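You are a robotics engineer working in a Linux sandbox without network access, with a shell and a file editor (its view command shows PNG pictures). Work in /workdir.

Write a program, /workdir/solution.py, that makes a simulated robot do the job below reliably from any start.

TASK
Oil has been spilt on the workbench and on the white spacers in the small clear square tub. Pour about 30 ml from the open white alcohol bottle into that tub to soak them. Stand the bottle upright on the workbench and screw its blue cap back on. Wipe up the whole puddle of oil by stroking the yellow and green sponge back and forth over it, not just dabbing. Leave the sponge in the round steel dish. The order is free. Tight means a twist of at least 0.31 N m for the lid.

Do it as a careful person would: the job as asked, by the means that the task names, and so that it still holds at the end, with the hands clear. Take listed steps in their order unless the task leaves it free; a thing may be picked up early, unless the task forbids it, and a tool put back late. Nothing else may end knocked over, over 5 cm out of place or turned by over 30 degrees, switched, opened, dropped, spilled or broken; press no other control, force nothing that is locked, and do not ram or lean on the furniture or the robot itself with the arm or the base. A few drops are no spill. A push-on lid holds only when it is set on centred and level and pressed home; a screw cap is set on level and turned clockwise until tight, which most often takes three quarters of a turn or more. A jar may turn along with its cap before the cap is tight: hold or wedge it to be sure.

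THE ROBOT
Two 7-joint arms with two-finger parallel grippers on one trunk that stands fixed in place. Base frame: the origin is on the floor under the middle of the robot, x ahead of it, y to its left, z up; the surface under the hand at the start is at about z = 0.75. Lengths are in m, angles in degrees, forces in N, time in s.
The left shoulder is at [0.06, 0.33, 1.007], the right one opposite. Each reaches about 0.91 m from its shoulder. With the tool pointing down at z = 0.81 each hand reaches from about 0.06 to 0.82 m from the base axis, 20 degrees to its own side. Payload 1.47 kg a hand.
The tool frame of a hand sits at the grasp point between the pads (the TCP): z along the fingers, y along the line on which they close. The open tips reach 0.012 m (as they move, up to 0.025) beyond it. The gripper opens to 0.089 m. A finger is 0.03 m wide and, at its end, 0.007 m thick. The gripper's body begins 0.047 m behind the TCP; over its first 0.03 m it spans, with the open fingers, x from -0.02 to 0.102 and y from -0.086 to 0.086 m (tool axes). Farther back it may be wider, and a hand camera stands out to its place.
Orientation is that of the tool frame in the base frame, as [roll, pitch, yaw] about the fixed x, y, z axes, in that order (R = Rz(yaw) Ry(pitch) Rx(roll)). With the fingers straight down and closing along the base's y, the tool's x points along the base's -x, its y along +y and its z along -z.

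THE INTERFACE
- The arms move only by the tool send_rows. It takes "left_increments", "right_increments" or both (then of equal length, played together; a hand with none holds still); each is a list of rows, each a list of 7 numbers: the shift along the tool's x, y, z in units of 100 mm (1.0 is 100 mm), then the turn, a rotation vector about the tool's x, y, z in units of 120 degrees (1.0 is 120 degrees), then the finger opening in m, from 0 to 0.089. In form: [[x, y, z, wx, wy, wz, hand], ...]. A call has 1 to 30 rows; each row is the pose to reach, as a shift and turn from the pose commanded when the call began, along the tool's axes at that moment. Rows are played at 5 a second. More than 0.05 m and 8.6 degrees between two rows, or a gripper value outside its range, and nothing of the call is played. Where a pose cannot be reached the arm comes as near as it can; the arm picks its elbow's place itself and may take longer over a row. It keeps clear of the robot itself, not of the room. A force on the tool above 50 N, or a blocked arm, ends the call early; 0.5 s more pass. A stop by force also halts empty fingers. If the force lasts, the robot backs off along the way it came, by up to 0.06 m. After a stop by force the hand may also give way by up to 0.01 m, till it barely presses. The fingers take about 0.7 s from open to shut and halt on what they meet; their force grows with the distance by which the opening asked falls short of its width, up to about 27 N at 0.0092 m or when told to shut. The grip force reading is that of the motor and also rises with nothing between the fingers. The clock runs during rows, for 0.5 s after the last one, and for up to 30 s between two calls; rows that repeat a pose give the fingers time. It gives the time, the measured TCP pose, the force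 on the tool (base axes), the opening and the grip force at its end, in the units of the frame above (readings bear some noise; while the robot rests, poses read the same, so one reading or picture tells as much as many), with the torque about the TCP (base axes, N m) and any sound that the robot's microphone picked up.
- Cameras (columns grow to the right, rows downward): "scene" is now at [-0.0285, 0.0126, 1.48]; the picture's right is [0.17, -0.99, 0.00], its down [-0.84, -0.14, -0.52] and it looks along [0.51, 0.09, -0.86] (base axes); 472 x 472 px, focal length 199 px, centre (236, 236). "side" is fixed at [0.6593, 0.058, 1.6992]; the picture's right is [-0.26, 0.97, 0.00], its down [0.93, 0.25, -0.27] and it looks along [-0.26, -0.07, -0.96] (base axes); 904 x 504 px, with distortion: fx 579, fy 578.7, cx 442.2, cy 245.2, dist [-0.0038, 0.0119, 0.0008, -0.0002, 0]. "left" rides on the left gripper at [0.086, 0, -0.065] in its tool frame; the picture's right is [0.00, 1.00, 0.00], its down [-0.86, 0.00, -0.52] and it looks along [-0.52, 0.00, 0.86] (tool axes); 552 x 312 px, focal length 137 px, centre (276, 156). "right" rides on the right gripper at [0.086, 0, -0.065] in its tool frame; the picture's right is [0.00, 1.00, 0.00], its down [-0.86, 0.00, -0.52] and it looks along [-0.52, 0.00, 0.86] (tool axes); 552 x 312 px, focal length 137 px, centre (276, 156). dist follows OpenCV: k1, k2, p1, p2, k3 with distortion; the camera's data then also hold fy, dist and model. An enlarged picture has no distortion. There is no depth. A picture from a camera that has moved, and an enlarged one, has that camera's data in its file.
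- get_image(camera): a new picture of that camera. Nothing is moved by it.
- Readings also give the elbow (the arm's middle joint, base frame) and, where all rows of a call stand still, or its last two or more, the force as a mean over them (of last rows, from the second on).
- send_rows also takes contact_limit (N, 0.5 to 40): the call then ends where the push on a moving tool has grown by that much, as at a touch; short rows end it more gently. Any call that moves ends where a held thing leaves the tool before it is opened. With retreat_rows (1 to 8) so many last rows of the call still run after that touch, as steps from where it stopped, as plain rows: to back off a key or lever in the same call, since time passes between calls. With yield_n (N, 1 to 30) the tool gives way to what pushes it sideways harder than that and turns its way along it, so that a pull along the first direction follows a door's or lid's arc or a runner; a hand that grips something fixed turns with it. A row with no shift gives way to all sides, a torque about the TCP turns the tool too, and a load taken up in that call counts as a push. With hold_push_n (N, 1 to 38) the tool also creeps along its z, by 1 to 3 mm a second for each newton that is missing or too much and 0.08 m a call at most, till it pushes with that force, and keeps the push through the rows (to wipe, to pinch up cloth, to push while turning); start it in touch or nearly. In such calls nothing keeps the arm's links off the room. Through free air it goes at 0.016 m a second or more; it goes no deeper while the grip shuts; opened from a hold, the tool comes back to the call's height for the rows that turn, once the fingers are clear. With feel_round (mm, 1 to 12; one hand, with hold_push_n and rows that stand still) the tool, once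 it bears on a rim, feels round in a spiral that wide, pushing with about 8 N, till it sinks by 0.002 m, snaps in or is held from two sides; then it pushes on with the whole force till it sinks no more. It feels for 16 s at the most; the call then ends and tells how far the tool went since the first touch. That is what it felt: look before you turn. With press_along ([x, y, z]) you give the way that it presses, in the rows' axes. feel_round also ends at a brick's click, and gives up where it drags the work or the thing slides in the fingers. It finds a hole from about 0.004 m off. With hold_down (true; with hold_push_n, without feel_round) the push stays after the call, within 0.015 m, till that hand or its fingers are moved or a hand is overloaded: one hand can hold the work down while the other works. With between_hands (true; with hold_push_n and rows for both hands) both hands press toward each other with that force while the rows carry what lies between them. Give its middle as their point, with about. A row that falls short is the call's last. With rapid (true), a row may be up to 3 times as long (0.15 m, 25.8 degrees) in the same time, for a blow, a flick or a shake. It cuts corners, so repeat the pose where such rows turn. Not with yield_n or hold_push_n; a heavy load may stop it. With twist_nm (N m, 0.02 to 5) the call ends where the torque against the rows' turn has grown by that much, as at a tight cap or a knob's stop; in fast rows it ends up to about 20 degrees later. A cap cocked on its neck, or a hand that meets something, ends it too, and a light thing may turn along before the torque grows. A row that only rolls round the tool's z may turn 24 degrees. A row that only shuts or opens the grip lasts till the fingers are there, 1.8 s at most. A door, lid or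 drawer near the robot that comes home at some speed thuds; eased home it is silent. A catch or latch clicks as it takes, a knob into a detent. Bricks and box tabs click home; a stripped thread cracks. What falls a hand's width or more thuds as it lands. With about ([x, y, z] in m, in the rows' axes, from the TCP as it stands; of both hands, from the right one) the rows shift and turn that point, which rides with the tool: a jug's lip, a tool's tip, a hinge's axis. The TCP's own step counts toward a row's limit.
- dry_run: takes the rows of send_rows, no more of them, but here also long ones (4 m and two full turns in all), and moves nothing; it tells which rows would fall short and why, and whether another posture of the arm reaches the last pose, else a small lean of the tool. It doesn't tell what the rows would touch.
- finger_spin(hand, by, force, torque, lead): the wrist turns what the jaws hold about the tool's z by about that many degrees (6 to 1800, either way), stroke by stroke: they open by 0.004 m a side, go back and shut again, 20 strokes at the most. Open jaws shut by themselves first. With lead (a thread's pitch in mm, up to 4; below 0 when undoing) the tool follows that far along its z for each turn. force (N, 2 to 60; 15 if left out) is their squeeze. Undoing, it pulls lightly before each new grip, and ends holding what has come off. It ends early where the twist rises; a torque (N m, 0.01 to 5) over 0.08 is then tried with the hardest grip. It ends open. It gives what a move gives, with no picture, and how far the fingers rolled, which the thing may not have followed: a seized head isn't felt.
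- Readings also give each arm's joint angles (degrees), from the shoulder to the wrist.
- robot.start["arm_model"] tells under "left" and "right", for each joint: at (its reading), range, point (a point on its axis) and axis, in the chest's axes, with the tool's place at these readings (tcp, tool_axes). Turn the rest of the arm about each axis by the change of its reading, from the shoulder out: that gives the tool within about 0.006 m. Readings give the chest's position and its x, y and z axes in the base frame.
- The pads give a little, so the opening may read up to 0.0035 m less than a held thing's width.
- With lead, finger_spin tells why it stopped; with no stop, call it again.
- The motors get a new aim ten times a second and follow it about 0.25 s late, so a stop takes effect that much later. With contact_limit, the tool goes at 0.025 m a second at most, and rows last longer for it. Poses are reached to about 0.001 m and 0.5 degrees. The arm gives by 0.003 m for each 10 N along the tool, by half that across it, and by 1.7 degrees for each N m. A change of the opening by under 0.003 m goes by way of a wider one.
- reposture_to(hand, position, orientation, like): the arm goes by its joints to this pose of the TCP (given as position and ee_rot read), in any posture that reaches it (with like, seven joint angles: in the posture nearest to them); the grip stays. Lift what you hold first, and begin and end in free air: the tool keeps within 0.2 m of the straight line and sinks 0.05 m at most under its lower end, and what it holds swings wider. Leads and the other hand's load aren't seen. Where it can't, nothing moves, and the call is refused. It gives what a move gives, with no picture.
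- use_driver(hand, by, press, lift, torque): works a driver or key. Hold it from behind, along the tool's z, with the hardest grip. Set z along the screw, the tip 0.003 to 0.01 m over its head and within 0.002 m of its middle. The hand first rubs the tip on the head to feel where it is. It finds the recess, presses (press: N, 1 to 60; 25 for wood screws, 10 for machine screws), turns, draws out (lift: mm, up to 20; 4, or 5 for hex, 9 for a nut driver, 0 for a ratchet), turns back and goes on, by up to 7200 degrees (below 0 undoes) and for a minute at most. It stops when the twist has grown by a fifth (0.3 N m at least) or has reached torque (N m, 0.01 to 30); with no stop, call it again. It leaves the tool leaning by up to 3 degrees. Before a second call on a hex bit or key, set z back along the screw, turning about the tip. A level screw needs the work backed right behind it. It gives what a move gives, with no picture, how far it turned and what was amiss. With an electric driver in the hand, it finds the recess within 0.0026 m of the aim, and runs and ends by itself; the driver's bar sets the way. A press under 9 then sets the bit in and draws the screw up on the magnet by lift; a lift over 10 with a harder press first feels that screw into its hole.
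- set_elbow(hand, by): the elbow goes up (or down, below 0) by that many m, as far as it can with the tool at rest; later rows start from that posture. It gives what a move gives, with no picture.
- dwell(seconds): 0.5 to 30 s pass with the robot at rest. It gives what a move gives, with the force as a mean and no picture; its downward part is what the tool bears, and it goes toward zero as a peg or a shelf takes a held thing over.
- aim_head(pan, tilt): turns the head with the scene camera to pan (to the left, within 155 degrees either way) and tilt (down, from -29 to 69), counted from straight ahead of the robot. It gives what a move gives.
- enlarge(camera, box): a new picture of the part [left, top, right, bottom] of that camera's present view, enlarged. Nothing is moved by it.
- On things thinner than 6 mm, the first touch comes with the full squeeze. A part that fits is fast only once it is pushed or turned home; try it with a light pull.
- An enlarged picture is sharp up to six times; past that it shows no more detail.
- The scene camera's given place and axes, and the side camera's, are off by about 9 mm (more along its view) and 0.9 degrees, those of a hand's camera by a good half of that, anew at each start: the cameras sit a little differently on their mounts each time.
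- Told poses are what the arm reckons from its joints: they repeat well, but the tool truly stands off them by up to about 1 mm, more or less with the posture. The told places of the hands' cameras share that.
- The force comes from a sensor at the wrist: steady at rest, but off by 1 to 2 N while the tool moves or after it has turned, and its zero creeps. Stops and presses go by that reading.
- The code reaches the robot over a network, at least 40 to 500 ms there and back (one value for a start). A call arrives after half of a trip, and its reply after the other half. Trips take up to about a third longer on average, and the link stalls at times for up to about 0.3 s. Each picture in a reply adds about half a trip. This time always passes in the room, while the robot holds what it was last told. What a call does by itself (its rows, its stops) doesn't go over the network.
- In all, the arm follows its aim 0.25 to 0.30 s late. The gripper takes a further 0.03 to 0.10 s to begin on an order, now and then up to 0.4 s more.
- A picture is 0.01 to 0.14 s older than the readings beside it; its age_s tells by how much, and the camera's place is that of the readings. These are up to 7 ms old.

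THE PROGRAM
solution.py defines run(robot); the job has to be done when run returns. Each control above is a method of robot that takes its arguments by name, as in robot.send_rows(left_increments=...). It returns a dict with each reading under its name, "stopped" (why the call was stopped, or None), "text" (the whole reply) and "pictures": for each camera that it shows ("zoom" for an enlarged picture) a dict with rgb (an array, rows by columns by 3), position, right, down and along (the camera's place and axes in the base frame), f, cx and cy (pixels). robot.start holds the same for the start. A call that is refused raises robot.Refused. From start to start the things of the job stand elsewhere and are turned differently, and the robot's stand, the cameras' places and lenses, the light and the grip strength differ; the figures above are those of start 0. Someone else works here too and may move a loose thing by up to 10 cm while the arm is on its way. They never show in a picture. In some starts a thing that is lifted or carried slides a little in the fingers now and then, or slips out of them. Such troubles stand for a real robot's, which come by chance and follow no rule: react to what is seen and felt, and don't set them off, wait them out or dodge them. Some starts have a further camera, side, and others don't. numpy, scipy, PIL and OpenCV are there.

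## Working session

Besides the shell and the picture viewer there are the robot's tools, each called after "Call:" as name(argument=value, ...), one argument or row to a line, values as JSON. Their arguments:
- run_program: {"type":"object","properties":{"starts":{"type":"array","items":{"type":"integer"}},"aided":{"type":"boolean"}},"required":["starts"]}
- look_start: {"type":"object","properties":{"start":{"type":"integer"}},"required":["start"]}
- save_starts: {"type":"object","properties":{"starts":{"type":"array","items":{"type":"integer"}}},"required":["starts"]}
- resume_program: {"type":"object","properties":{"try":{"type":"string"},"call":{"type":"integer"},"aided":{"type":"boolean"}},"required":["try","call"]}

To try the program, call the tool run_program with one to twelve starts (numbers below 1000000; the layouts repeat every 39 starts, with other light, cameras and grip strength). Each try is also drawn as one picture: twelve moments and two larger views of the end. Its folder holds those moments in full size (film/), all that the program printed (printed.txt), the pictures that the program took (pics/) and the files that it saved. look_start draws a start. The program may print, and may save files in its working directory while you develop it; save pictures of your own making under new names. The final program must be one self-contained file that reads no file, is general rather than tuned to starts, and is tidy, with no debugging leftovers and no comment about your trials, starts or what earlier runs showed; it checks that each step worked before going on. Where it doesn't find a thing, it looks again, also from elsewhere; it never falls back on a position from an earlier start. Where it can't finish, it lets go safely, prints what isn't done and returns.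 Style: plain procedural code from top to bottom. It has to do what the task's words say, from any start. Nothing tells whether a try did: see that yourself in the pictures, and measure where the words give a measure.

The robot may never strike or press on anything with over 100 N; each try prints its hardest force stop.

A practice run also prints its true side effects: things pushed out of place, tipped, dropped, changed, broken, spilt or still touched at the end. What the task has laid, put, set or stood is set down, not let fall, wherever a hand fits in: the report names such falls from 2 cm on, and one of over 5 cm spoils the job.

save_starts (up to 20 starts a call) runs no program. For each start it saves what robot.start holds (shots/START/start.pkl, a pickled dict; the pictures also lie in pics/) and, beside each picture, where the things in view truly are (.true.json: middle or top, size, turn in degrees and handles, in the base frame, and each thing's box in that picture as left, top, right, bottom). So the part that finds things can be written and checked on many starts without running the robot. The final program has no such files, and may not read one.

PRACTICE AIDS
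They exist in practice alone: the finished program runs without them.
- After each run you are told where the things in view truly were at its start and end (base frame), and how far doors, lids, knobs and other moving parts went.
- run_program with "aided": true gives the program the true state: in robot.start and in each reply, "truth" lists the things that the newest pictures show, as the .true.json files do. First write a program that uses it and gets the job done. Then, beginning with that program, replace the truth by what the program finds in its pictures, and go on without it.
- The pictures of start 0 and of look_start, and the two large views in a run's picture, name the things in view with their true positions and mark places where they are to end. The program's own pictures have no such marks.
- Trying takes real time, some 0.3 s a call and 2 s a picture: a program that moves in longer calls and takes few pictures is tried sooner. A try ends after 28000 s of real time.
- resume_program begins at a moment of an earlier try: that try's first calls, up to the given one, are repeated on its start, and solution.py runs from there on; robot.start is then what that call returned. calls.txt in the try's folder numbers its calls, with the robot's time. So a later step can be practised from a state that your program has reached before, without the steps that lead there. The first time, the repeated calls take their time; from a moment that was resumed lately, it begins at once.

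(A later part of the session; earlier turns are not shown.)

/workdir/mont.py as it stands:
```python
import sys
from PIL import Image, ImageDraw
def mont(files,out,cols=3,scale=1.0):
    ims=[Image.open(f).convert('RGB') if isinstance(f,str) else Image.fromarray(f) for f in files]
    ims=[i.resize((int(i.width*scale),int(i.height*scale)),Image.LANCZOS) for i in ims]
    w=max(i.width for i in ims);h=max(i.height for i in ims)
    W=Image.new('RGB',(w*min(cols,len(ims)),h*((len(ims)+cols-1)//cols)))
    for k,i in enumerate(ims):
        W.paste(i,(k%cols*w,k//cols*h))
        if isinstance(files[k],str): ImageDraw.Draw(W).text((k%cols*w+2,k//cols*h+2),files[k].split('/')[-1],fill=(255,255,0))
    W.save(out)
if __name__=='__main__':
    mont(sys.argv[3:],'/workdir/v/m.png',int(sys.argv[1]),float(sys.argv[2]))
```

View /workdir/v/m.png

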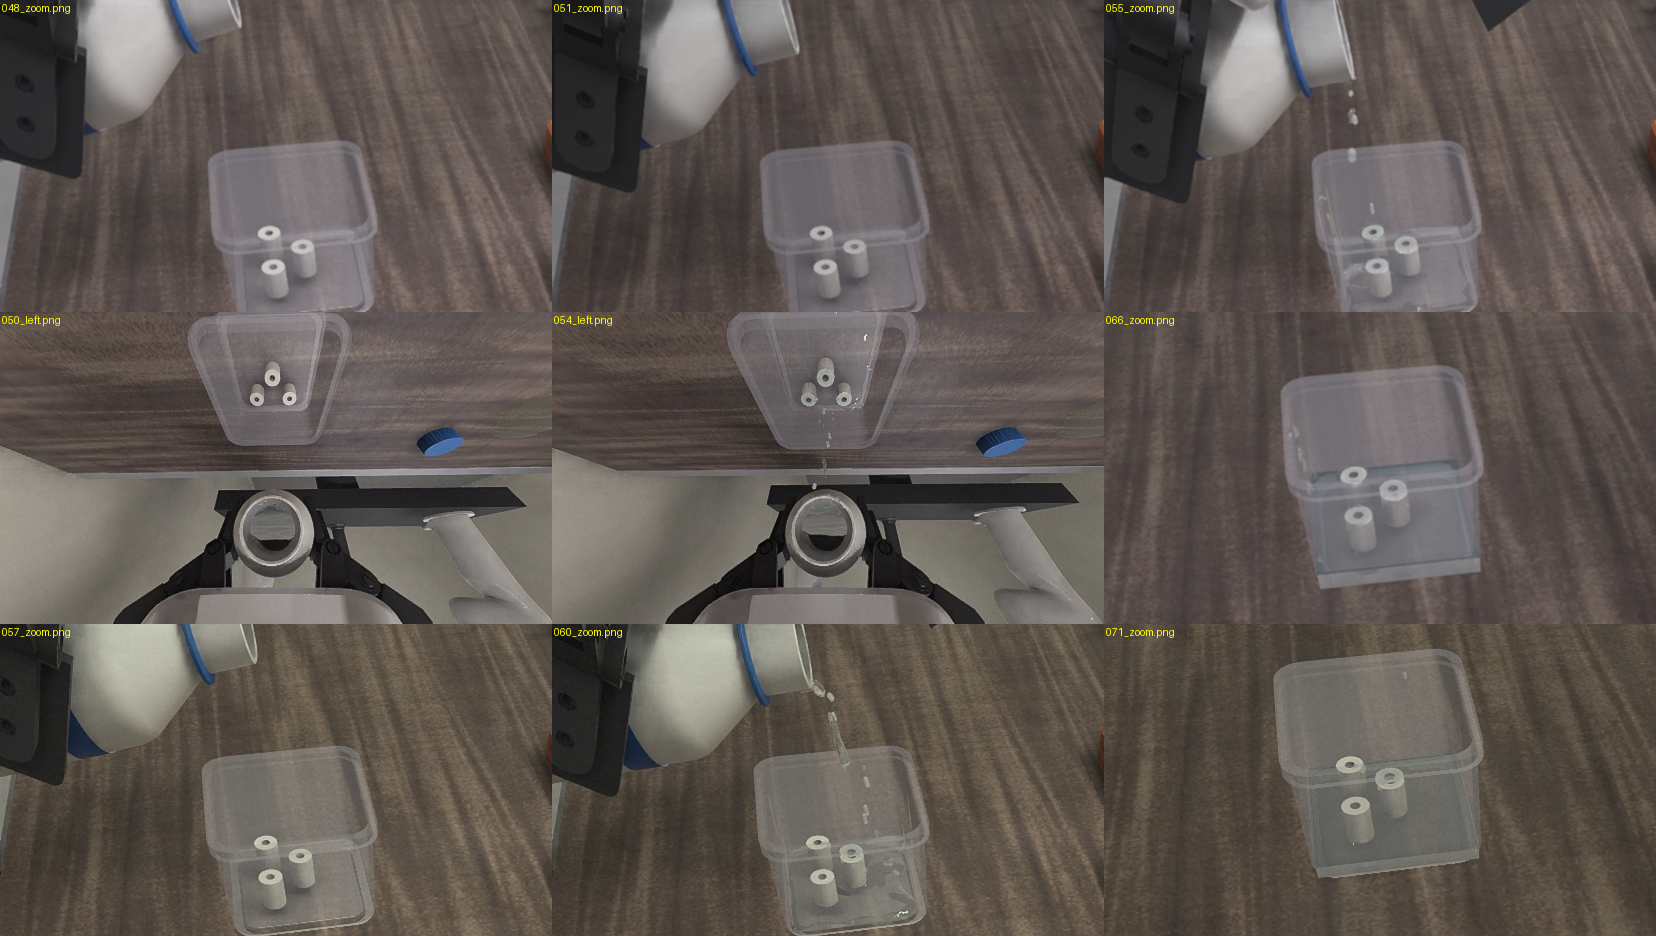

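```bash
cd /workdir && grep -v "^    >>" runs/006_start3/printed.txt | cut -c1-260 | head -50; python3 - <<'E'
import pickle,numpy as np
A=[]
for s in range(39):
    st=pickle.load(open(f'shots/{s}/start.pkl','rb'))
    A.append(np.r_[st['left_position'],st['right_position'],st['left_joint angles'][6],st['right_joint angles'][6],st['left_elbow'],st['pictures']['left']['f'],st['pictures']['right']['f'],st['pictures']['scene']['f'],st['pictures']['scene']['position']])
np.set_printoptions(precision=3,suppress=True,linewidth=200)
print(np.min(A,0));print(np.max(A,0))
print({k:(v if k!='rgb' else v.shape) for k,v in st['pictures']['left'].items()}); print([k for k in st])
E
```

```text
move t 3.2 right [0.3493, -0.3005, 1.0494] [179.8, 0.0, 180.0] F [0.1, 0.3, 0.2] w 0.0887 0.0 q [27.9, -39.2, -15.9, 135.9, -9.9, 82.3, -163.3] el [-0.0619, -0.4112, 1.2659] None
[ 22.4068   1.2656  22.0986 139.9631  79.5155 -35.3585 -49.026 ] 2.568958848263999e-05
repost t 6.4 left [0.5296, 0.1498, 0.9802] [-180.0, -55.1, -1.0] F [-0.1, -0.2, -0.1] w 0.0887 0.1 q [28.0, 1.2, 16.6, 140.1, 79.4, -35.3, -48.8] el [0.1031, 0.29, 1.2989] None
[ 25.2272  12.2069   1.9891 110.8483  35.9755  48.2825 -85.2367] 3.610576476735959e-05
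repost t 8.8 right [0.53, 0.0004, 0.9495] [-179.9, -30.0, 90.1] F [-1.7, 3.4, -4.2] w 0.0887 0.1 q [24.4, 12.3, 2.9, 110.8, 35.8, 48.3, -85.3] el [0.1631, -0.2808, 1.282] None
move t 10.2 right [0.531, -0.0006, 0.851] [179.7, -60.1, 80.3] F [-0.9, 4.1, -4.1] w 0.0887 0.0 q [11.8, 22.4, 11.0, 122.7, 94.8, 44.3, -139.3] el [0.214, -0.2879, 1.258] None
move t 11.7 left [0.5298, 0.15, 0.8301] [-179.9, -55.1, -0.9] F [0.1, -0.2, -0.3] w 0.0887 0.1 q [19.9, 29.4, 20.2, 146.0, 44.1, -56.8, -13.8] el [0.2289, 0.2487, 1.2381] None
W0 [0.08, -0.24, -0.26]
move t 20.0 left [0.5297, 0.1498, 0.8299] [179.9, -55.0, -0.9] F [-0.2, -0.4, -0.3] w 0.0536 27.8 q [19.8, 29.2, 20.3, 146.1, 43.9, -56.5, -13.8] el [0.229, 0.2499, 1.239] None
move t 21.4 left [0.5293, 0.1499, 0.8902] [179.9, -54.9, -0.9] F [0.1, 0.1, -1.7] w 0.0536 28.2 q [21.0, 16.0, 21.2, 147.3, 53.4, -46.7, -21.7] el [0.1722, 0.267, 1.2749] None
{'name': 'alcohol bottle', 'centre': [0.53, 0.149, 0.884], 'size': [0.054, 0.054, 0.148], 'yaw': -90.0, 'tilt': 0, 'foot_top_z': [0.81, 0.958]}
W1 [-0.1, -0.15, -1.95]
move t 30.7 left [0.7707, 0.185, 0.8929] [179.9, -54.9, -0.9] F [-0.3, -0.5, -2.0] w 0.0528 25.9 q [22.2, 40.2, -0.6, 99.3, 54.1, -20.7, -39.5] el [0.2719, 0.2439, 1.197] None
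move t 31.7 left [0.7703, 0.1845, 0.8563] [179.8, -55.0, -0.9] F [0.0, -0.1, -1.6] w 0.0528 26.0 q [16.9, 44.7, 5.7, 99.4, 47.0, -25.8, -35.5] el [0.291, 0.2539, 1.1779] None
move t 33.6 left [0.7705, 0.1857, 0.85] [179.9, -54.9, -0.9] F [0.2, 0.0, 0.1] w 0.0528 25.8 q [16.2, 45.5, 6.3, 99.4, 45.9, -26.4, -34.8] el [0.2942, 0.256, 1.175] stopped in row 6 (left hand): the force on the tool changed by as much as was asked; the comman
move t 35.7 left [0.7704, 0.1857, 0.8499] [-179.9, -55.4, -1.0] F [-0.2, -0.1, -0.2] w 0.08 0.1 q [15.7, 45.7, 7.0, 99.6, 45.0, -27.4, -34.4] el [0.2952, 0.257, 1.1739] None
move t 37.6 left [0.7705, 0.1858, 0.85] [180.0, -55.3, -1.0] F [-0.1, 0.0, -0.2] w 0.0528 27.5 q [15.6, 45.7, 7.0, 99.6, 44.9, -27.4, -34.4] el [0.295, 0.2582, 1.1742] None
move t 38.8 left [0.7692, 0.185, 0.8979] [-180.0, -55.1, -1.0] F [-0.1, 0.1, -2.1] w 0.0528 27.8 q [23.0, 39.4, -1.5, 100.0, 53.9, -20.5, -39.1] el [0.269, 0.243, 1.2] None
move t 41.5 left [0.5112, 0.2691, 0.886] [-180.0, -54.8, -0.8] F [-0.2, -0.1, -1.7] w 0.0528 27.9 q [-2.7, 6.8, 20.3, 164.3, 20.8, -46.8, -6.8] el [0.1448, 0.3159, 1.2918] None
move t 44.2 left [0.4632, 0.2711, 0.8756] [180.0, -5.1, -1.0] F [-0.3, 0.1, -1.8] w 0.0528 27.4 q [-50.2, -14.0, 58.7, 142.3, 17.3, 41.2, -5.4] el [0.0659, 0.267, 1.2979] None
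move t 48.6 left [0.4573, 0.2712, 0.8674] [180.0, 5.2, -1.0] F [-0.1, 0.0, -1.7] w 0.0528 27.4 q [-55.6, -2.4, 63.5, 134.8, 3.5, 51.5, 4.5] el [0.1052, 0.3129, 1.3011] None
60 {'name': 'alcohol bottle', 'centre': [0.451, 0.271, 0.864], 'size': [0.054, 0.054, 0.148], 'yaw': -86.0, 'tilt': 60, 'foot_top_z': [0.801, 0.928]}
move t 52.0 left [0.4557, 0.2715, 0.8637] [-179.7, 9.0, -0.9] F [-0.3, -0.3, -1.4] w 0.0528 27.9 q [-55.1, 3.9, 63.6, 131.6, -3.2, 55.6, 9.7] el [0.123, 0.3379, 1.298] None
64 {'name': 'alcohol bottle', 'centre': [0.449, 0.271, 0.861], 'size': [0.054, 0.054, 0.148], 'yaw': -87.0, 'tilt': 64, 'foot_top_z': [0.801, 0.921]}
move t 55.7 left [0.4549, 0.2716, 0.8587] [179.9, 13.2, -0.8] F [-0.3, 0.0, -1.7] w 0.0528 28.1 q [-53.7, 10.9, 62.9, 128.0, -8.7, 60.5, 14.2] el [0.1439, 0.366, 1.29] None
68 {'name': 'alcohol bottle', 'centre': [0.448, 0.271, 0.857], 'size': [0.054, 0.054, 0.148], 'yaw': -87.0, 'tilt': 68, 'foot_top_z': [0.801, 0.913]}
move t 59.1 left [0.4545, 0.2712, 0.8545] [179.9, 16.9, -1.1] F [-0.5, 0.1, -1.8] w 0.0528 27.7 q [-50.4, 16.1, 60.4, 124.5, -12.1, 64.9, 16.8] el [0.163, 0.383, 1.2811] None
72 {'name': 'alcohol bottle', 'centre': [0.448, 0.271, 0.853], 'size': [0.054, 0.054, 0.148], 'yaw': -88.0, 'tilt': 72, 'foot_top_z': [0.8, 0.905]}
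move t 62.5 left [0.4528, 0.2709, 0.8506] [179.9, 19.6, -1.1] F [-0.6, -0.1, -1.6] w 0.0528 27.5 q [-48.2, 19.2, 58.8, 122.3, -13.7, 67.9, 18.2] el [0.175, 0.3909, 1.275] None
75 {'name': 'alcohol bottle', 'centre': [0.446, 0.271, 0.849], 'size': [0.054, 0.054, 0.148], 'yaw': -89.0, 'tilt': 75, 'foot_top_z': [0.8, 0.898]}
move t 66.0 left [0.4531, 0.2714, 0.8474] [-179.7, 23.3, -0.8] F [-0.4, -0.1, -1.8] w 0.0528 28.3 q [-45.0, 23.3, 56.4, 118.6, -15.5, 72.5, 20.1] el [0.1919, 0.3998, 1.265] None
78 {'name': 'alcohol bottle', 'centre': [0.446, 0.272, 0.846], 'size': [0.054, 0.054, 0.148], 'yaw': -89.0, 'tilt': 79, 'foot_top_z': [0.801, 0.892]}
move t 69.2 left [0.4536, 0.2709, 0.8428] [179.7, 25.8, -1.1] F [-0.5, 0.0, -1.8] w 0.0528 28.0 q [-43.2, 26.4, 54.9, 116.1, -16.1, 75.1, 20.5] el [0.2041, 0.4061, 1.2559] None
81 {'name': 'alcohol bottle', 'centre': [0.447, 0.271, 0.842], 'size': [0.054, 0.054, 0.148], 'yaw': -90.0, 'tilt': 81, 'foot_top_z': [0.8, 0.884]}
move t 72.6 left [0.4531, 0.2717, 0.8393] [180.0, 29.2, -1.0] F [-0.6, -0.1, -1.7] w 0.0528 27.4 q [-40.6, 29.7, 53.0, 112.9, -17.0, 78.9, 21.5] el [0.2182, 0.4109, 1.246] None
84 {'name': 'alcohol bottle', 'centre': [0.446, 0.272, 0.839], 'size': [0.054, 0.054, 0.148], 'yaw': -90.0, 'tilt': 84, 'foot_top_z': [0.801, 0.877]}
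move t 77.1 left [0.5114, 0.2707, 0.8839] [-179.8, -55.0, -0.8] F [-0.1, -0.2, -1.6] w 0.0528 27.6 q [2.4, 7.5, 14.7, 164.4, 19.9, -47.6, -5.8] el [0.1481, 0.3129, 1.2912] None
move t 79.8 left [0.7699, 0.1843, 0.8928] [-179.9, -54.8, -1.3] F [0.1, 0.0, -1.8] w 0.0528 27.7 q [27.1, 39.6, -8.5, 102.6, 42.1, -18.8, -24.8] el [0.266, 0.2329, 1.1991] None
move t 80.8 left [0.7699, 0.1843, 0.8571] [-179.7, -55.3, -0.9] F [-0.1, 0.0, -2.0] w 0.0528 27.7 q [23.5, 44.3, -4.0, 101.9, 38.9, -23.9, -22.5] el [0.283, 0.237, 1.1801] None
move t 82.7 left [0.7696, 0.1856, 0.85] [179.5, -55.1, -0.6] F [0.3, 0.1, 0.3] w 0.0528 27.2 q [21.4, 44.8, -2.0, 102.2, 36.6, -24.7, -21.5] el [0.287, 0.2431, 1.1779] stopped in row 6 (left hand): the force on the tool changed by as much as was asked; the com
move t 84.8 left [0.7696, 0.1856, 0.85] [179.5, -55.1, -0.6] F [0.1, 0.0, 0.1] w 0.08 0.0 q [21.5, 44.8, -2.1, 102.2, 36.7, -24.7, -21.5] el [0.287, 0.2431, 1.1779] None
move t 86.6 left [0.7696, 0.1852, 0.8502] [179.4, -55.1, -0.6] F [0.0, -0.5, 0.3] w 0.0528 27.7 q [21.4, 44.8, -2.0, 102.2, 36.6, -24.7, -21.5] el [0.287, 0.2431, 1.1779] None
move t 88.0 left [0.7704, 0.1847, 0.8983] [-179.8, -54.9, -1.2] F [0.1, -0.2, -1.4] w 0.0521 26.3 q [28.5, 39.3, -10.2, 102.6, 42.6, -18.0, -24.5] el [0.2629, 0.231, 1.201] None
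[   0.334    0.077    1.034    0.35    -0.259    1.031 -161.4   -148.1     -0.032    0.192    1.245  136.7    136.7    178.9     -0.042   -0.002    1.472]
[   0.44     0.441    1.137    0.491   -0.016    1.138  168.8   -135.9      0.08     0.508    1.304  136.7    136.7    244.4     -0.008    0.026    1.509]
{'position': array([0.314, 0.232, 1.115]), 'right': array([-0.001,  1.   ,  0.001]), 'down': array([0.855, 0.   , 0.518]), 'along': array([ 0.518,  0.001, -0.855]), 'f': 136.7, 'cx': 276.0, 'cy': 156.0, 'age_s': 0.03, 'rgb': (312, 552, 3)}
['stopped', 'text', 't', 'left_position', 'left_ee_rot', 'left_contact_force', 'left_ft_torque', 'left_width', 'left_grasp_force', 'left_joint angles', 'left_elbow', 'right_position', 'right_ee_rot', 'right_contact_force', 'right_ft_torque', 'right_width', 'right_grasp_force', 'right_joint angles', 'right_elbow', 'chest position', 'chest axes', 'head pan, tilt', 'pictures', 'arm_model']
```

```bash
cd /workdir && python3 mont.py 4 0.8 $(for s in 1 2 4 6 8 9 11 12 13 14 19 20 24 25 28 29 32 33 34 38; do echo shots/$s/pics/000_left.png; done)
```

```text
(no output)
```

View /workdir/v/m.png

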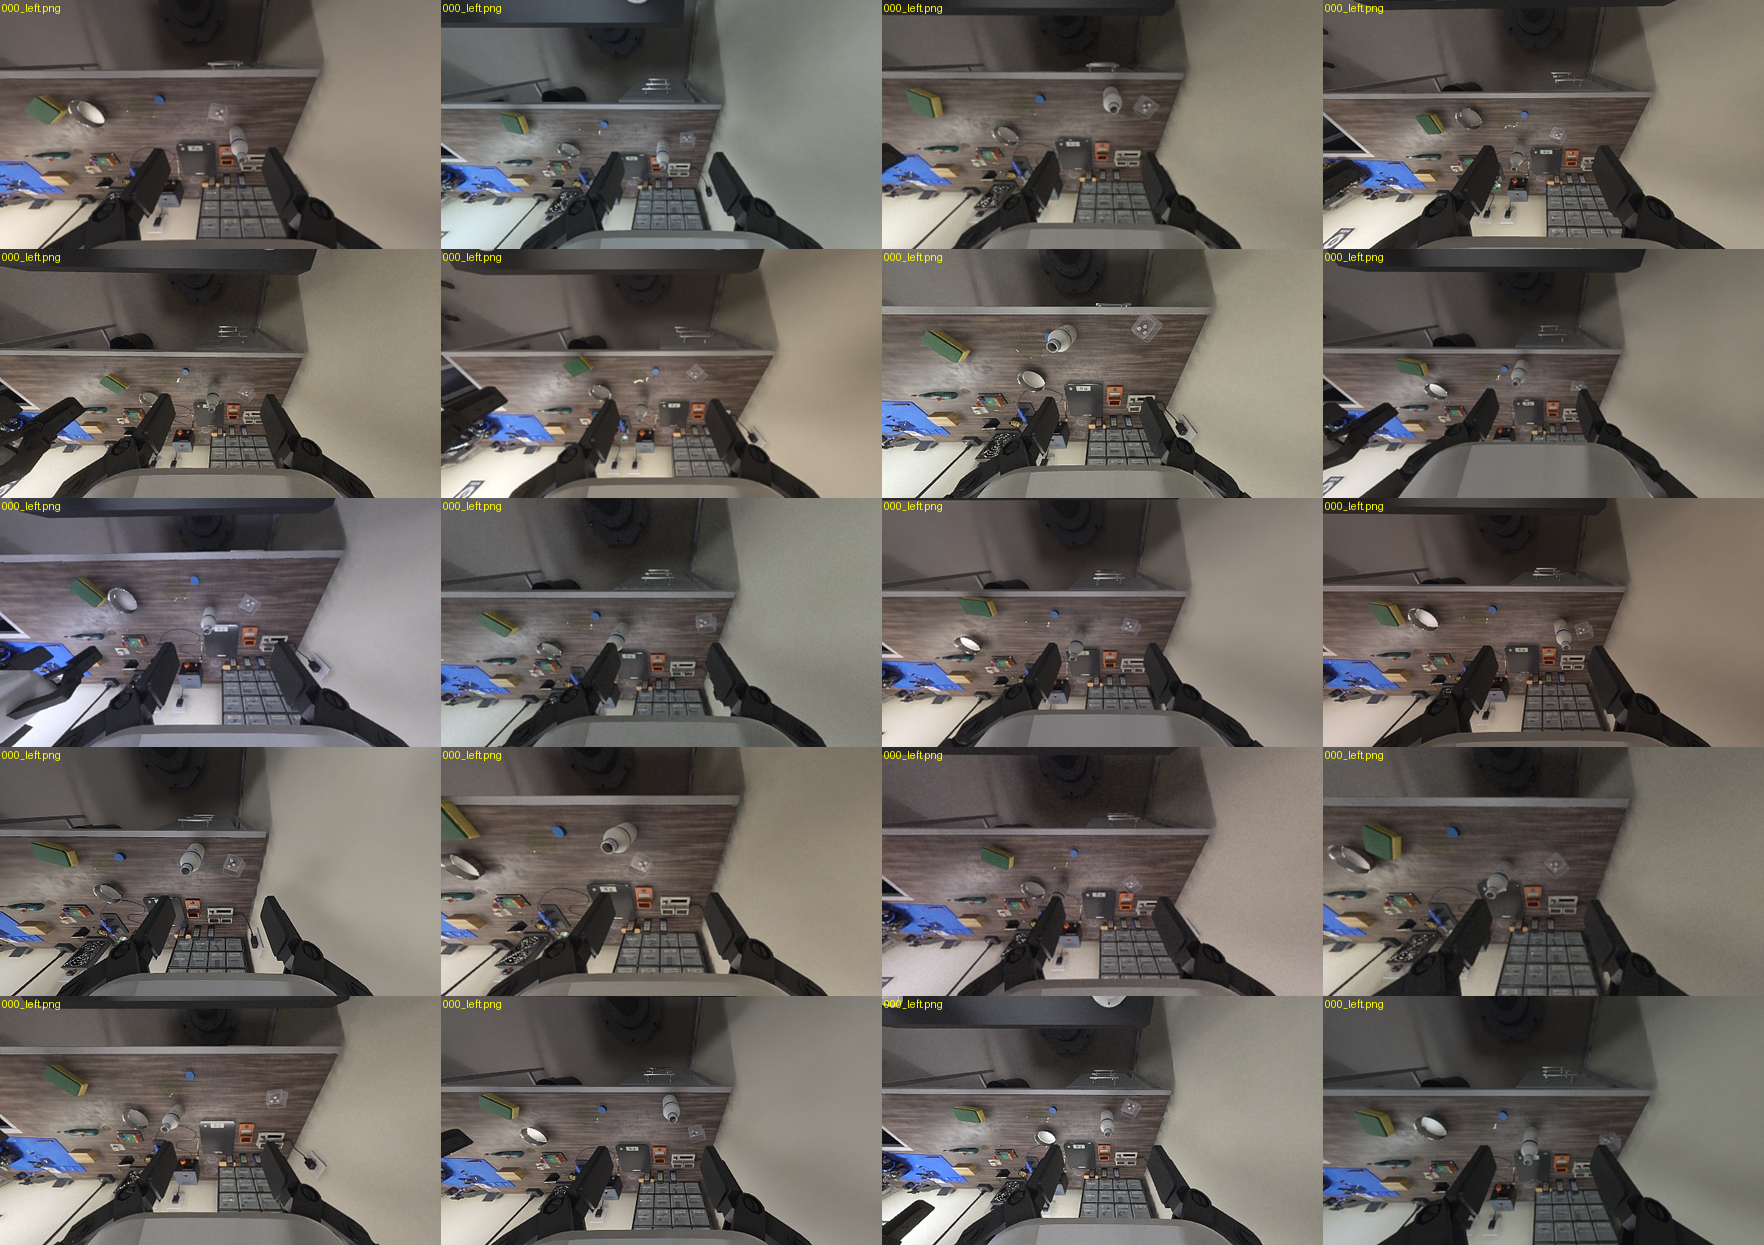

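```bash
cd /workdir && mkdir -p parts && cat > parts/a_motion.py <<'E'
"""Soak the spacers in alcohol, cap the bottle, wipe up the oil and leave the sponge in the dish."""
import cv2
import numpy as np
from scipy import ndimage
from scipy.optimize import least_squares
from scipy.spatial.transform import Rotation

BENCH = 0.75
OPEN = 0.089
UP = np.array([0.0, 0.0, 1.0])
SIDE = {"left": 1, "right": -1}
SHOULDER = {"left": np.array([0.06, 0.33]), "right": np.array([0.06, -0.33])}

READING = {}
GRIP = {"left": OPEN, "right": OPEN}


# ---------------------------------------------------------------- moving

def heed(reply):
    """Keep the readings of a reply."""
    READING.update(reply)
    return reply


def pose(hand):
    turn = Rotation.from_euler("xyz", READING[hand + "_ee_rot"], degrees=True)
    return np.array(READING[hand + "_position"], float), turn.as_matrix()


def above(xy, height):
    return np.array([xy[0], xy[1], BENCH + height])


def heading(yaw):
    return np.array([np.cos(np.radians(yaw)), np.sin(np.radians(yaw))])


def bearing(vector):
    return np.degrees(np.arctan2(vector[1], vector[0]))


def turned(axis, degrees):
    return Rotation.from_rotvec(np.radians(degrees) * np.asarray(axis, float)).as_matrix()


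def tool(yaw, pitch=90):
    """Tool axes with the fingers heading along yaw and pitched down, the camera on top."""
    along = np.append(heading(yaw) * np.cos(np.radians(pitch)), -np.sin(np.radians(pitch)))
    across = np.append(heading(yaw - 90), 0.0)
    return np.column_stack([np.cross(across, along), across, along])


def arm_frames(hand, joints):
    """The tool pose, and a point and the axis of every joint, at these joint angles."""
    model = READING["arm_model"][hand]
    axes, origin = np.eye(3), np.array(READING["chest position"], float)
    points, directions = [], []
    for point, axis, angle in zip(np.array(model["point"]), np.array(model["axis"]), joints - model["at"]):
        points.append(axes @ point + origin)
        directions.append(axes @ axis)
        turn = turned(axis, angle)
        origin = origin + axes @ (point - turn @ point)
        axes = axes @ turn
    return axes @ model["tcp"] + origin, axes @ np.transpose(model["tool_axes"]), np.array(points), np.array(directions)


def solve_arm(hand, position, axes, seed):
    """Joint angles near the seed that reach a pose, or None."""
    joints = np.array(seed, float)
    low, high = np.transpose(READING["arm_model"][hand]["range"])
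    for _ in range(60):
        tip, tip_axes, points, directions = arm_frames(hand, joints)
        error = np.append(position - tip, 0.3 * Rotation.from_matrix(axes @ tip_axes.T).as_rotvec())
        if np.linalg.norm(error) < 5e-4:
            return joints
        jacobian = np.vstack([np.cross(directions, tip - points).T, 0.3 * directions.T])
        step = np.degrees(jacobian.T @ np.linalg.solve(jacobian @ jacobian.T + 1e-4 * np.eye(6), error))
        joints = np.clip(joints + step * min(1, 15 / np.abs(step).max()), low + 3, high - 3)
    return None


def line(start, end, speed=0.2, spin=40):
    """The poses, five a second, of a straight move that eases in and out."""
    shift = end[0] - start[0]
    turn = Rotation.from_matrix(start[1].T @ end[1]).as_rotvec()
    rows = 5 * max(np.linalg.norm(shift) / speed, np.degrees(np.linalg.norm(turn)) / spin)
    steps = np.r_[0.5, np.ones(int(rows)), 0.4] if rows > 0.5 else np.ones(1)
    return [(start[0] + part * shift, start[1] @ Rotation.from_rotvec(part * turn).as_matrix())
            for part in np.cumsum(steps) / steps.sum()]


def play(robot, paths, **options):
    """Lead the hands through their lists of poses; tell why the robot stopped, if it did."""
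    length = max(len(path) for path in paths.values())
    paths = {hand: [pose(hand)] + path + path[-1:] * (length - len(path)) for hand, path in paths.items()}
    for first in range(0, length, 30):
        rows = {}
        for hand, path in paths.items():
            origin, base = path[first]
            rows[hand + "_increments"] = [
                np.r_[10 * base.T @ (position - origin),
                      Rotation.from_matrix(base.T @ axes).as_rotvec(degrees=True) / 120, GRIP[hand]].tolist()
                for position, axes in path[first + 1:first + 31]]
        if heed(robot.send_rows(**rows, **options))["stopped"]:
            break
    return READING["stopped"]


def move(robot, hand, position=None, axes=None, speed=0.2, spin=40, **options):
    now = pose(hand)
    goal = (now[0] if position is None else position, now[1] if axes is None else axes)
    return play(robot, {hand: line(now, goal, speed, spin)}, **options)


def set_fingers(robot, hand, opening):
    GRIP[hand] = opening
    play(robot, {hand: [pose(hand)] * 2})
    return READING[hand + "_width"]


def swing(robot, hand, position, axes, wrist=(0, 60, 0)):
    """Go to a pose in free air by the joints, elbow up and with the last three joints near wrist."""
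    seed = [-SIDE[hand] * bearing(position[:2] - SHOULDER[hand]), 0, 0, 120, *wrist]
    joints = solve_arm(hand, position, axes, seed)
    heed(robot.reposture_to(hand=hand, position=position.tolist(), like=joints.tolist(),
                            orientation=Rotation.from_matrix(axes).as_euler("xyz", degrees=True).tolist()))
E
cat > parts/dev.py <<'E'


# ---- development only
np.set_printoptions(precision=4,suppress=True,linewidth=200)
class Logged:
    def __init__(s,r): s.r=r; s.start=r.start; s.Refused=r.Refused; s.n=0
    def __getattr__(s,name):
        f=getattr(s.r,name)
        def g(**kw):
            s.n+=1
            try: r=f(**kw)
            except s.Refused as e:
                print('#%d'%s.n,name,'REFUSED',e); raise
            hs=[h for h in ('left','right') if h+'_increments' in kw or kw.get('hand')==h]
            opt={k:v for k,v in kw.items() if not k.endswith('increments') and k not in('position','orientation','like','hand')}
            if not hs or hs[0]+'_position' not in r: print('#%d'%s.n,name,opt)
            else:
              for h in hs:
                print('#%d'%s.n,name[:5],opt or '','t',r['t'],h[0].upper(),r[h+'_position'],r[h+'_ee_rot'],'F',r[h+'_contact_force'],'Mz',r[h+'_ft_torque'][2],'w',r[h+'_width'],r[h+'_grasp_force'],'q',[int(x) for x in r[h+'_joint angles']],'el_y',r[h+'_elbow'][1],(r.get('stopped') or '')[:110],r.get('heard') or '')
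              for l in r['text'].split('\n'):
                if l and not l.startswith(('t:','left_','right_','chest','head','left joints','right joints','truth','heard')) and l!=r.get('stopped'): print('    >>',l[:200])
            return r
        return g
def tr(n):
    return next(({k:v for k,v in t.items() if k not in ('size','name','box')} for t in READING.get('truth',[]) if t['name']==n),None)
E
cat > parts/s1.py <<'E'
def run(robot):
    robot=Logged(robot)
    heed(robot.start)
    heed(robot.aim_head(pan=0,tilt=52))
    for h in ('right','left'):
        swing(robot,h,np.array([0.45,0.24*SIDE[h],1.06]),tool(0,80))
    f=robot.start['pictures']['scene']['f']; w=int(0.7*f)
    robot.enlarge(camera='scene',box=[236-w,236-w//2,236,236-w//2+w])
    robot.enlarge(camera='scene',box=[216,236-w//2,216+w,236-w//2+w])
    for h in SIDE:
        robot.get_image(camera=h); robot.enlarge(camera=h,box=[138,24,414,180])
    play(robot,{h:line(pose(h),(np.array([0.5,0.24*SIDE[h],1.02]),tool(-70))) for h in SIDE})
    for h in SIDE: robot.enlarge(camera=h,box=[138,24,414,180])
    play(robot,{h:line(pose(h),(pose(h)[0],pose(h)[1]@turned(UP,-140)),spin=90) for h in SIDE})
    for h in SIDE: robot.enlarge(camera=h,box=[138,24,414,180])
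E
cat parts/a_motion.py parts/dev.py parts/s1.py > solution.py
```

```text
(no output)
```

Call:
run_program(
  starts=[12,0,2],
)

```text
start 12: the program ran to its end; ended at 17 s after 15 calls; force stops 0; side effects: none; picture: runs/011_start12/film.png
truly, at the start (base frame, m): alcohol bottle middle [0.494, 0.073, 0.824], turned 130.0 degrees; small tub middle [0.612, 0.339, 0.771], turned 177.0 degrees; workbench top [0.82, -0.2, 0.75], turned -90.0 degrees; sponge middle [0.5, -0.417, 0.766]; steel parts dish middle [0.637, -0.373, 0.765], turned 94.0 degrees; lid middle [0.51, -0.01, 0.758], turned -90.0 degrees
truly, at the end (base frame, m): alcohol bottle middle [0.494, 0.073, 0.824], turned 130.0 degrees; small tub middle [0.612, 0.339, 0.771], turned 177.0 degrees; workbench top [0.82, -0.2, 0.75], turned -90.0 degrees; sponge middle [0.5, -0.417, 0.766]; steel parts dish middle [0.637, -0.373, 0.765], turned 94.0 degrees; checker button middle [0.732, 0.222, 0.768], slid to -0.0 (shut 0.0, open 0.002); lid middle [0.51, -0.01, 0.758], turned -90.0 degrees; pack checker middle [0.766, 0.222, 0.769], turned -90.0 degrees; wire offcut middle [0.735, -0.36, 0.751], turned -69.0 degrees; wire offcut middle [0.764, -0.276, 0.751], turned -33.0 degrees; charger switch middle [0.792, 0.313, 0.772], slid to 0.0 (shut 0.0, open 0.01); bench scale tare button middle [0.724, 0.03, 0.769], slid to -0.0 (shut 0.0, open 0.002); green motor driver board middle [0.8, -0.355, 0.775], turned -90.0 degrees; board holder middle [0.8, -0.355, 0.763], turned -90.0 degrees; sprung jaw of the board holder middle [0.8, -0.393, 0.769], slid to 0.0038 (shut 0.0, open 0.014); pack charger middle [0.811, 0.35, 0.769], turned -90.0 degrees
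truly, parts that move: checker button slides from 0 (shut) to 2 (open) mm: -0 at the start, -0 to -0 on the way, -0 at the end; charger switch slides from 0 (shut) to 10 (open) mm: 0 at the start, 0 to 0 on the way, 0 at the end; bench scale tare button slides from 0 (shut) to 2 (open) mm: -0 at the start, -0 to -0 on the way, -0 at the end; sprung jaw of the board holder slides from 0 (shut) to 14 (open) mm: 3.8 at the start, 3.8 to 3.8 on the way, 3.8 at the end
#1 aim_head {'pan': 0, 'tilt': 52}
#2 repos  t 5.1 R [0.4503, -0.2402, 1.06] [179.8, -9.8, -0.2] F [0.2, 0.6, 0.4] Mz -0.02 w 0.0889 0.1 q [12, -23, 1, 126, -2, 66, 14] el_y -0.343  
#3 repos  t 9.1 L [0.4498, 0.2405, 1.0596] [179.8, -9.9, 0.0] F [2.8, 2.9, -1.2] Mz -0.1 w 0.0889 0.1 q [10, -23, 2, 127, -1, 66, 13] el_y 0.34  
#4 enlarge {'camera': 'scene', 'box': [70, 153, 236, 319]}
#5 enlarge {'camera': 'scene', 'box': [216, 153, 382, 319]}
#6 get_image {'camera': 'left'}
#7 enlarge {'camera': 'left', 'box': [138, 24, 414, 180]}
#8 get_image {'camera': 'right'}
#9 enlarge {'camera': 'right', 'box': [138, 24, 414, 180]}
#10 send_  t 13.6 L [0.5004, 0.2396, 1.0208] [-179.8, 0.1, -70.1] F [2.3, 2.8, -0.7] Mz -0.01 w 0.0889 0.1 q [18, -5, -6, 114, 0, 71, -57] el_y 0.3279  
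#10 send_  t 13.6 R [0.5002, -0.24, 1.0193] [180.0, 0.1, -70.0] F [0.1, 0.4, 0.7] Mz 0.01 w 0.0889 0.1 q [3, -5, 7, 114, 0, 71, 80] el_y -0.3219  
#11 enlarge {'camera': 'left', 'box': [138, 24, 414, 180]}
#12 enlarge {'camera': 'right', 'box': [138, 24, 414, 180]}
#13 send_  t 16.8 L [0.4999, 0.2396, 1.0207] [-180.0, -0.3, 70.2] F [2.1, 3.1, -0.9] Mz -0.01 w 0.0889 0.0 q [11, -5, 0, 114, 0, 71, 82] el_y 0.325  
#13 send_  t 16.8 R [0.5002, -0.2395, 1.0199] [-179.7, -0.4, 70.1] F [0.0, 0.5, 0.1] Mz -0.01 w 0.0889 0.1 q [9, -5, 2, 114, 0, 71, -59] el_y -0.3238  
#14 enlarge {'camera': 'left', 'box': [138, 24, 414, 180]}
#15 enlarge {'camera': 'right', 'box': [138, 24, 414, 180]}

start 0: the program ran to its end; ended at 17 s after 15 calls; force stops 0; side effects: none; picture: runs/011_start0/film.png
truly, at the start (base frame, m): alcohol bottle middle [0.694, 0.033, 0.824], turned -71.0 degrees; small tub middle [0.604, 0.246, 0.771], turned 75.0 degrees; workbench top [0.82, -0.1, 0.75], turned -90.0 degrees; sponge middle [0.507, -0.227, 0.766]; steel parts dish middle [0.671, -0.093, 0.765], turned -70.0 degrees; lid middle [0.51, 0.09, 0.758], turned -90.0 degrees; nylon spacer middle [0.602, 0.246, 0.76], turned 75.0 degrees; nylon spacer middle [0.612, 0.231, 0.76], turned 75.0 degrees; nylon spacer middle [0.619, 0.254, 0.76], turned 75.0 degrees; wire offcut middle [0.735, -0.26, 0.751], turned -69.0 degrees; wire offcut middle [0.764, -0.176, 0.751], turned -33.0 degrees
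truly, at the end (base frame, m): alcohol bottle middle [0.694, 0.033, 0.824], turned -71.0 degrees; small tub middle [0.604, 0.246, 0.771], turned 75.0 degrees; workbench top [0.82, -0.1, 0.75], turned -90.0 degrees; sponge middle [0.507, -0.227, 0.766]; steel parts dish middle [0.671, -0.093, 0.765], turned -70.0 degrees; nylon spacer middle [0.602, 0.246, 0.76], turned 75.0 degrees; nylon spacer middle [0.612, 0.231, 0.76], turned 75.0 degrees; nylon spacer middle [0.619, 0.254, 0.76], turned 75.0 degrees; lid middle [0.51, 0.09, 0.758], turned -90.0 degrees; checker button middle [0.732, 0.322, 0.768], slid to -0.0 (shut 0.0, open 0.002); bench scale tare button middle [0.724, 0.13, 0.769], slid to -0.0 (shut 0.0, open 0.002); wire offcut middle [0.735, -0.26, 0.751], turned -69.0 degrees; wire offcut middle [0.764, -0.176, 0.751], turned -33.0 degrees; pack checker middle [0.766, 0.322, 0.769], turned -90.0 degrees; green motor driver board middle [0.8, -0.255, 0.775], turned -90.0 degrees; sprung jaw of the board holder middle [0.8, -0.293, 0.769], slid to 0.0038 (shut 0.0, open 0.014)
truly, parts that move: checker button slides from 0 (shut) to 2 (open) mm: -0 at the start, -0 to -0 on the way, -0 at the end; bench scale tare button slides from 0 (shut) to 2 (open) mm: -0 at the start, -0 to -0 on the way, -0 at the end; sprung jaw of the board holder slides from 0 (shut) to 14 (open) mm: 3.8 at the start, 3.8 to 3.8 on the way, 3.8 at the end
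#1 aim_head {'pan': 0, 'tilt': 52}
#2 repos  t 5.1 R [0.4498, -0.2402, 1.0601] [180.0, -9.9, 0.0] F [0.5, 0.9, -0.8] Mz -0.19 w 0.0888 0.0 q [12, -23, 1, 127, -1, 66, 14] el_y -0.3429  
#3 repos  t 9.3 L [0.4499, 0.2403, 1.0601] [179.9, -10.0, 0.2] F [-0.7, 0.0, 4.1] Mz -0.22 w 0.0888 0.0 q [10, -23, 3, 127, -1, 66, 13] el_y 0.339  
#4 enlarge {'camera': 'scene', 'box': [97, 167, 236, 306]}
#5 enlarge {'camera': 'scene', 'box': [216, 167, 355, 306]}
#6 get_image {'camera': 'left'}
#7 enlarge {'camera': 'left', 'box': [138, 24, 414, 180]}
#8 get_image {'camera': 'right'}
#9 enlarge {'camera': 'right', 'box': [138, 24, 414, 180]}
#10 send_  t 13.4 L [0.4998, 0.2399, 1.0196] [179.9, 0.1, -70.4] F [-1.4, 0.7, 2.6] Mz -0.17 w 0.0888 0.0 q [17, -5, -5, 114, 0, 71, -58] el_y 0.328  
#10 send_  t 13.4 R [0.4997, -0.2403, 1.0196] [180.0, -0.2, -70.2] F [0.5, 1.0, -1.0] Mz -0.13 w 0.0888 0.1 q [3, -5, 8, 114, 0, 71, 81] el_y -0.3209  
#11 enlarge {'camera': 'left', 'box': [138, 24, 414, 180]}
#12 enlarge {'camera': 'right', 'box': [138, 24, 414, 180]}
#13 send_  t 16.3 L [0.4997, 0.2399, 1.02] [179.9, 0.1, 70.0] F [-1.0, 0.4, 2.7] Mz -0.18 w 0.0888 0.0 q [10, -5, 0, 114, 0, 71, 81] el_y 0.325  
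#13 send_  t 16.3 R [0.4999, -0.2402, 1.0203] [180.0, 0.1, 70.0] F [0.8, 0.3, -0.8] Mz -0.13 w 0.0888 0.0 q [9, -5, 2, 114, 0, 71, -58] el_y -0.3238  
#14 enlarge {'camera': 'left', 'box': [138, 24, 414, 180]}
#15 enlarge {'camera': 'right', 'box': [138, 24, 414, 180]}

start 2: the program ran to its end; ended at 14 s after 15 calls; force stops 0; side effects: none; picture: runs/011_start2/film.png
truly, at the start (base frame, m): alcohol bottle middle [0.63, 0.404, 0.824], turned -118.0 degrees; small tub middle [0.591, 0.52, 0.771], turned -88.0 degrees; workbench top [0.82, -0.05, 0.75], turned -90.0 degrees; sponge middle [0.504, -0.255, 0.766]; steel parts dish middle [0.663, -0.077, 0.765], turned 2.0 degrees; lid middle [0.51, 0.14, 0.758], turned -90.0 degrees
truly, at the end (base frame, m): alcohol bottle middle [0.63, 0.404, 0.824], turned -118.0 degrees; small tub middle [0.591, 0.52, 0.771], turned -88.0 degrees; workbench top [0.82, -0.05, 0.75], turned -90.0 degrees; sponge middle [0.504, -0.255, 0.766]; steel parts dish middle [0.663, -0.077, 0.765], turned 2.0 degrees; lid middle [0.51, 0.14, 0.758], turned -90.0 degrees; bench scale tare button middle [0.724, 0.18, 0.769], slid to -0.0 (shut 0.0, open 0.002); wire offcut middle [0.735, -0.21, 0.751], turned -69.0 degrees; checker button middle [0.732, 0.372, 0.768], slid to -0.0 (shut 0.0, open 0.002); rotary tool switch middle [0.766, -0.393, 0.79], slid to 0.0 (shut 0.0, open 0.01); green motor driver board middle [0.8, -0.205, 0.775], turned -90.0 degrees; sprung jaw of the board holder middle [0.8, -0.243, 0.769], slid to 0.0038 (shut 0.0, open 0.014); nylon spacer middle [0.593, 0.52, 0.76], turned -88.0 degrees; pack checker middle [0.766, 0.372, 0.769], turned -90.0 degrees; nylon spacer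 middle [0.579, 0.531, 0.76], turned -88.0 degrees; board holder middle [0.8, -0.205, 0.763], turned -90.0 degrees
truly, parts that move: bench scale tare button slides from 0 (shut) to 2 (open) mm: -0 at the start, -0 to -0 on the way, -0 at the end; checker button slides from 0 (shut) to 2 (open) mm: -0 at the start, -0 to -0 on the way, -0 at the end; rotary tool switch slides from 0 (shut) to 10 (open) mm: 0 at the start, 0 to 0 on the way, 0 at the end; sprung jaw of the board holder slides from 0 (shut) to 14 (open) mm: 3.8 at the start, 3.8 to 3.8 on the way, 3.8 at the end
#1 aim_head {'pan': 0, 'tilt': 52}
#2 repos  t 5.0 R [0.45, -0.2403, 1.0595] [-180.0, -9.9, -0.2] F [0.2, 0.2, 1.6] Mz 0.01 w 0.0889 0.1 q [11, -23, 2, 127, -1, 66, 14] el_y -0.341  
#3 repos  t 8.4 L [0.4501, 0.2399, 1.0596] [-179.8, -10.1, -0.1] F [1.6, -0.1, 0.5] Mz 0.08 w 0.0889 0.0 q [11, -23, 2, 127, -1, 66, 14] el_y 0.342  
#4 enlarge {'camera': 'scene', 'box': [83, 160, 236, 313]}
#5 enlarge {'camera': 'scene', 'box': [216, 160, 369, 313]}
#6 get_image {'camera': 'left'}
#7 enlarge {'camera': 'left', 'box': [138, 24, 414, 180]}
#8 get_image {'camera': 'right'}
#9 enlarge {'camera': 'right', 'box': [138, 24, 414, 180]}
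#10 send_  t 11.6 L [0.4997, 0.2399, 1.0209] [179.9, -0.1, -69.8] F [1.4, 0.2, 0.2] Mz 0.06 w 0.0889 0.1 q [19, -5, -7, 114, 0, 71, -57] el_y 0.3291  
#10 send_  t 11.6 R [0.4995, -0.2394, 1.0203] [-179.9, -0.3, -69.8] F [0.2, 0.4, 0.9] Mz 0.0 w 0.0889 0.1 q [2, -5, 9, 114, 0, 71, 80] el_y -0.321  
#11 enlarge {'camera': 'left', 'box': [138, 24, 414, 180]}
#12 enlarge {'camera': 'right', 'box': [138, 24, 414, 180]}
#13 send_  t 14.2 L [0.5, 0.2398, 1.0204] [-179.8, 0.2, 70.1] F [1.2, 0.1, 0.3] Mz 0.06 w 0.0889 0.2 q [12, -5, 0, 114, 0, 71, 81] el_y 0.3251  
#13 send_  t 14.2 R [0.4994, -0.2396, 1.0206] [179.8, -0.1, 70.3] F [-0.3, 0.7, 1.3] Mz 0.01 w 0.0889 0.1 q [8, -5, 3, 114, 0, 71, -58] el_y -0.3239  
#14 enlarge {'camera': 'left', 'box': [138, 24, 414, 180]}
#15 enlarge {'camera': 'right', 'box': [138, 24, 414, 180]}
```

```bash
cd /workdir && python3 - <<'E'
import re
s=open('parts/dev.py').read()
s=s.replace("class Logged:","def log(*a):\n    with open('log.txt','a') as f: print(*a,file=f)\nclass Logged:").replace("print('#","log('#").replace("print('    >>'","log('    >>'")
open('parts/dev.py','w').write(s)
E
cat parts/a_motion.py parts/dev.py parts/s1.py > solution.py; python3 mont.py 3 1.0 $(ls runs/011_start12/pics/*.png | grep -v 000_); cat runs/011_start12/pics/007_zoom.json
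```

```text
cat: runs/011_start12/pics/007_zoom.json: No such file or directory
```

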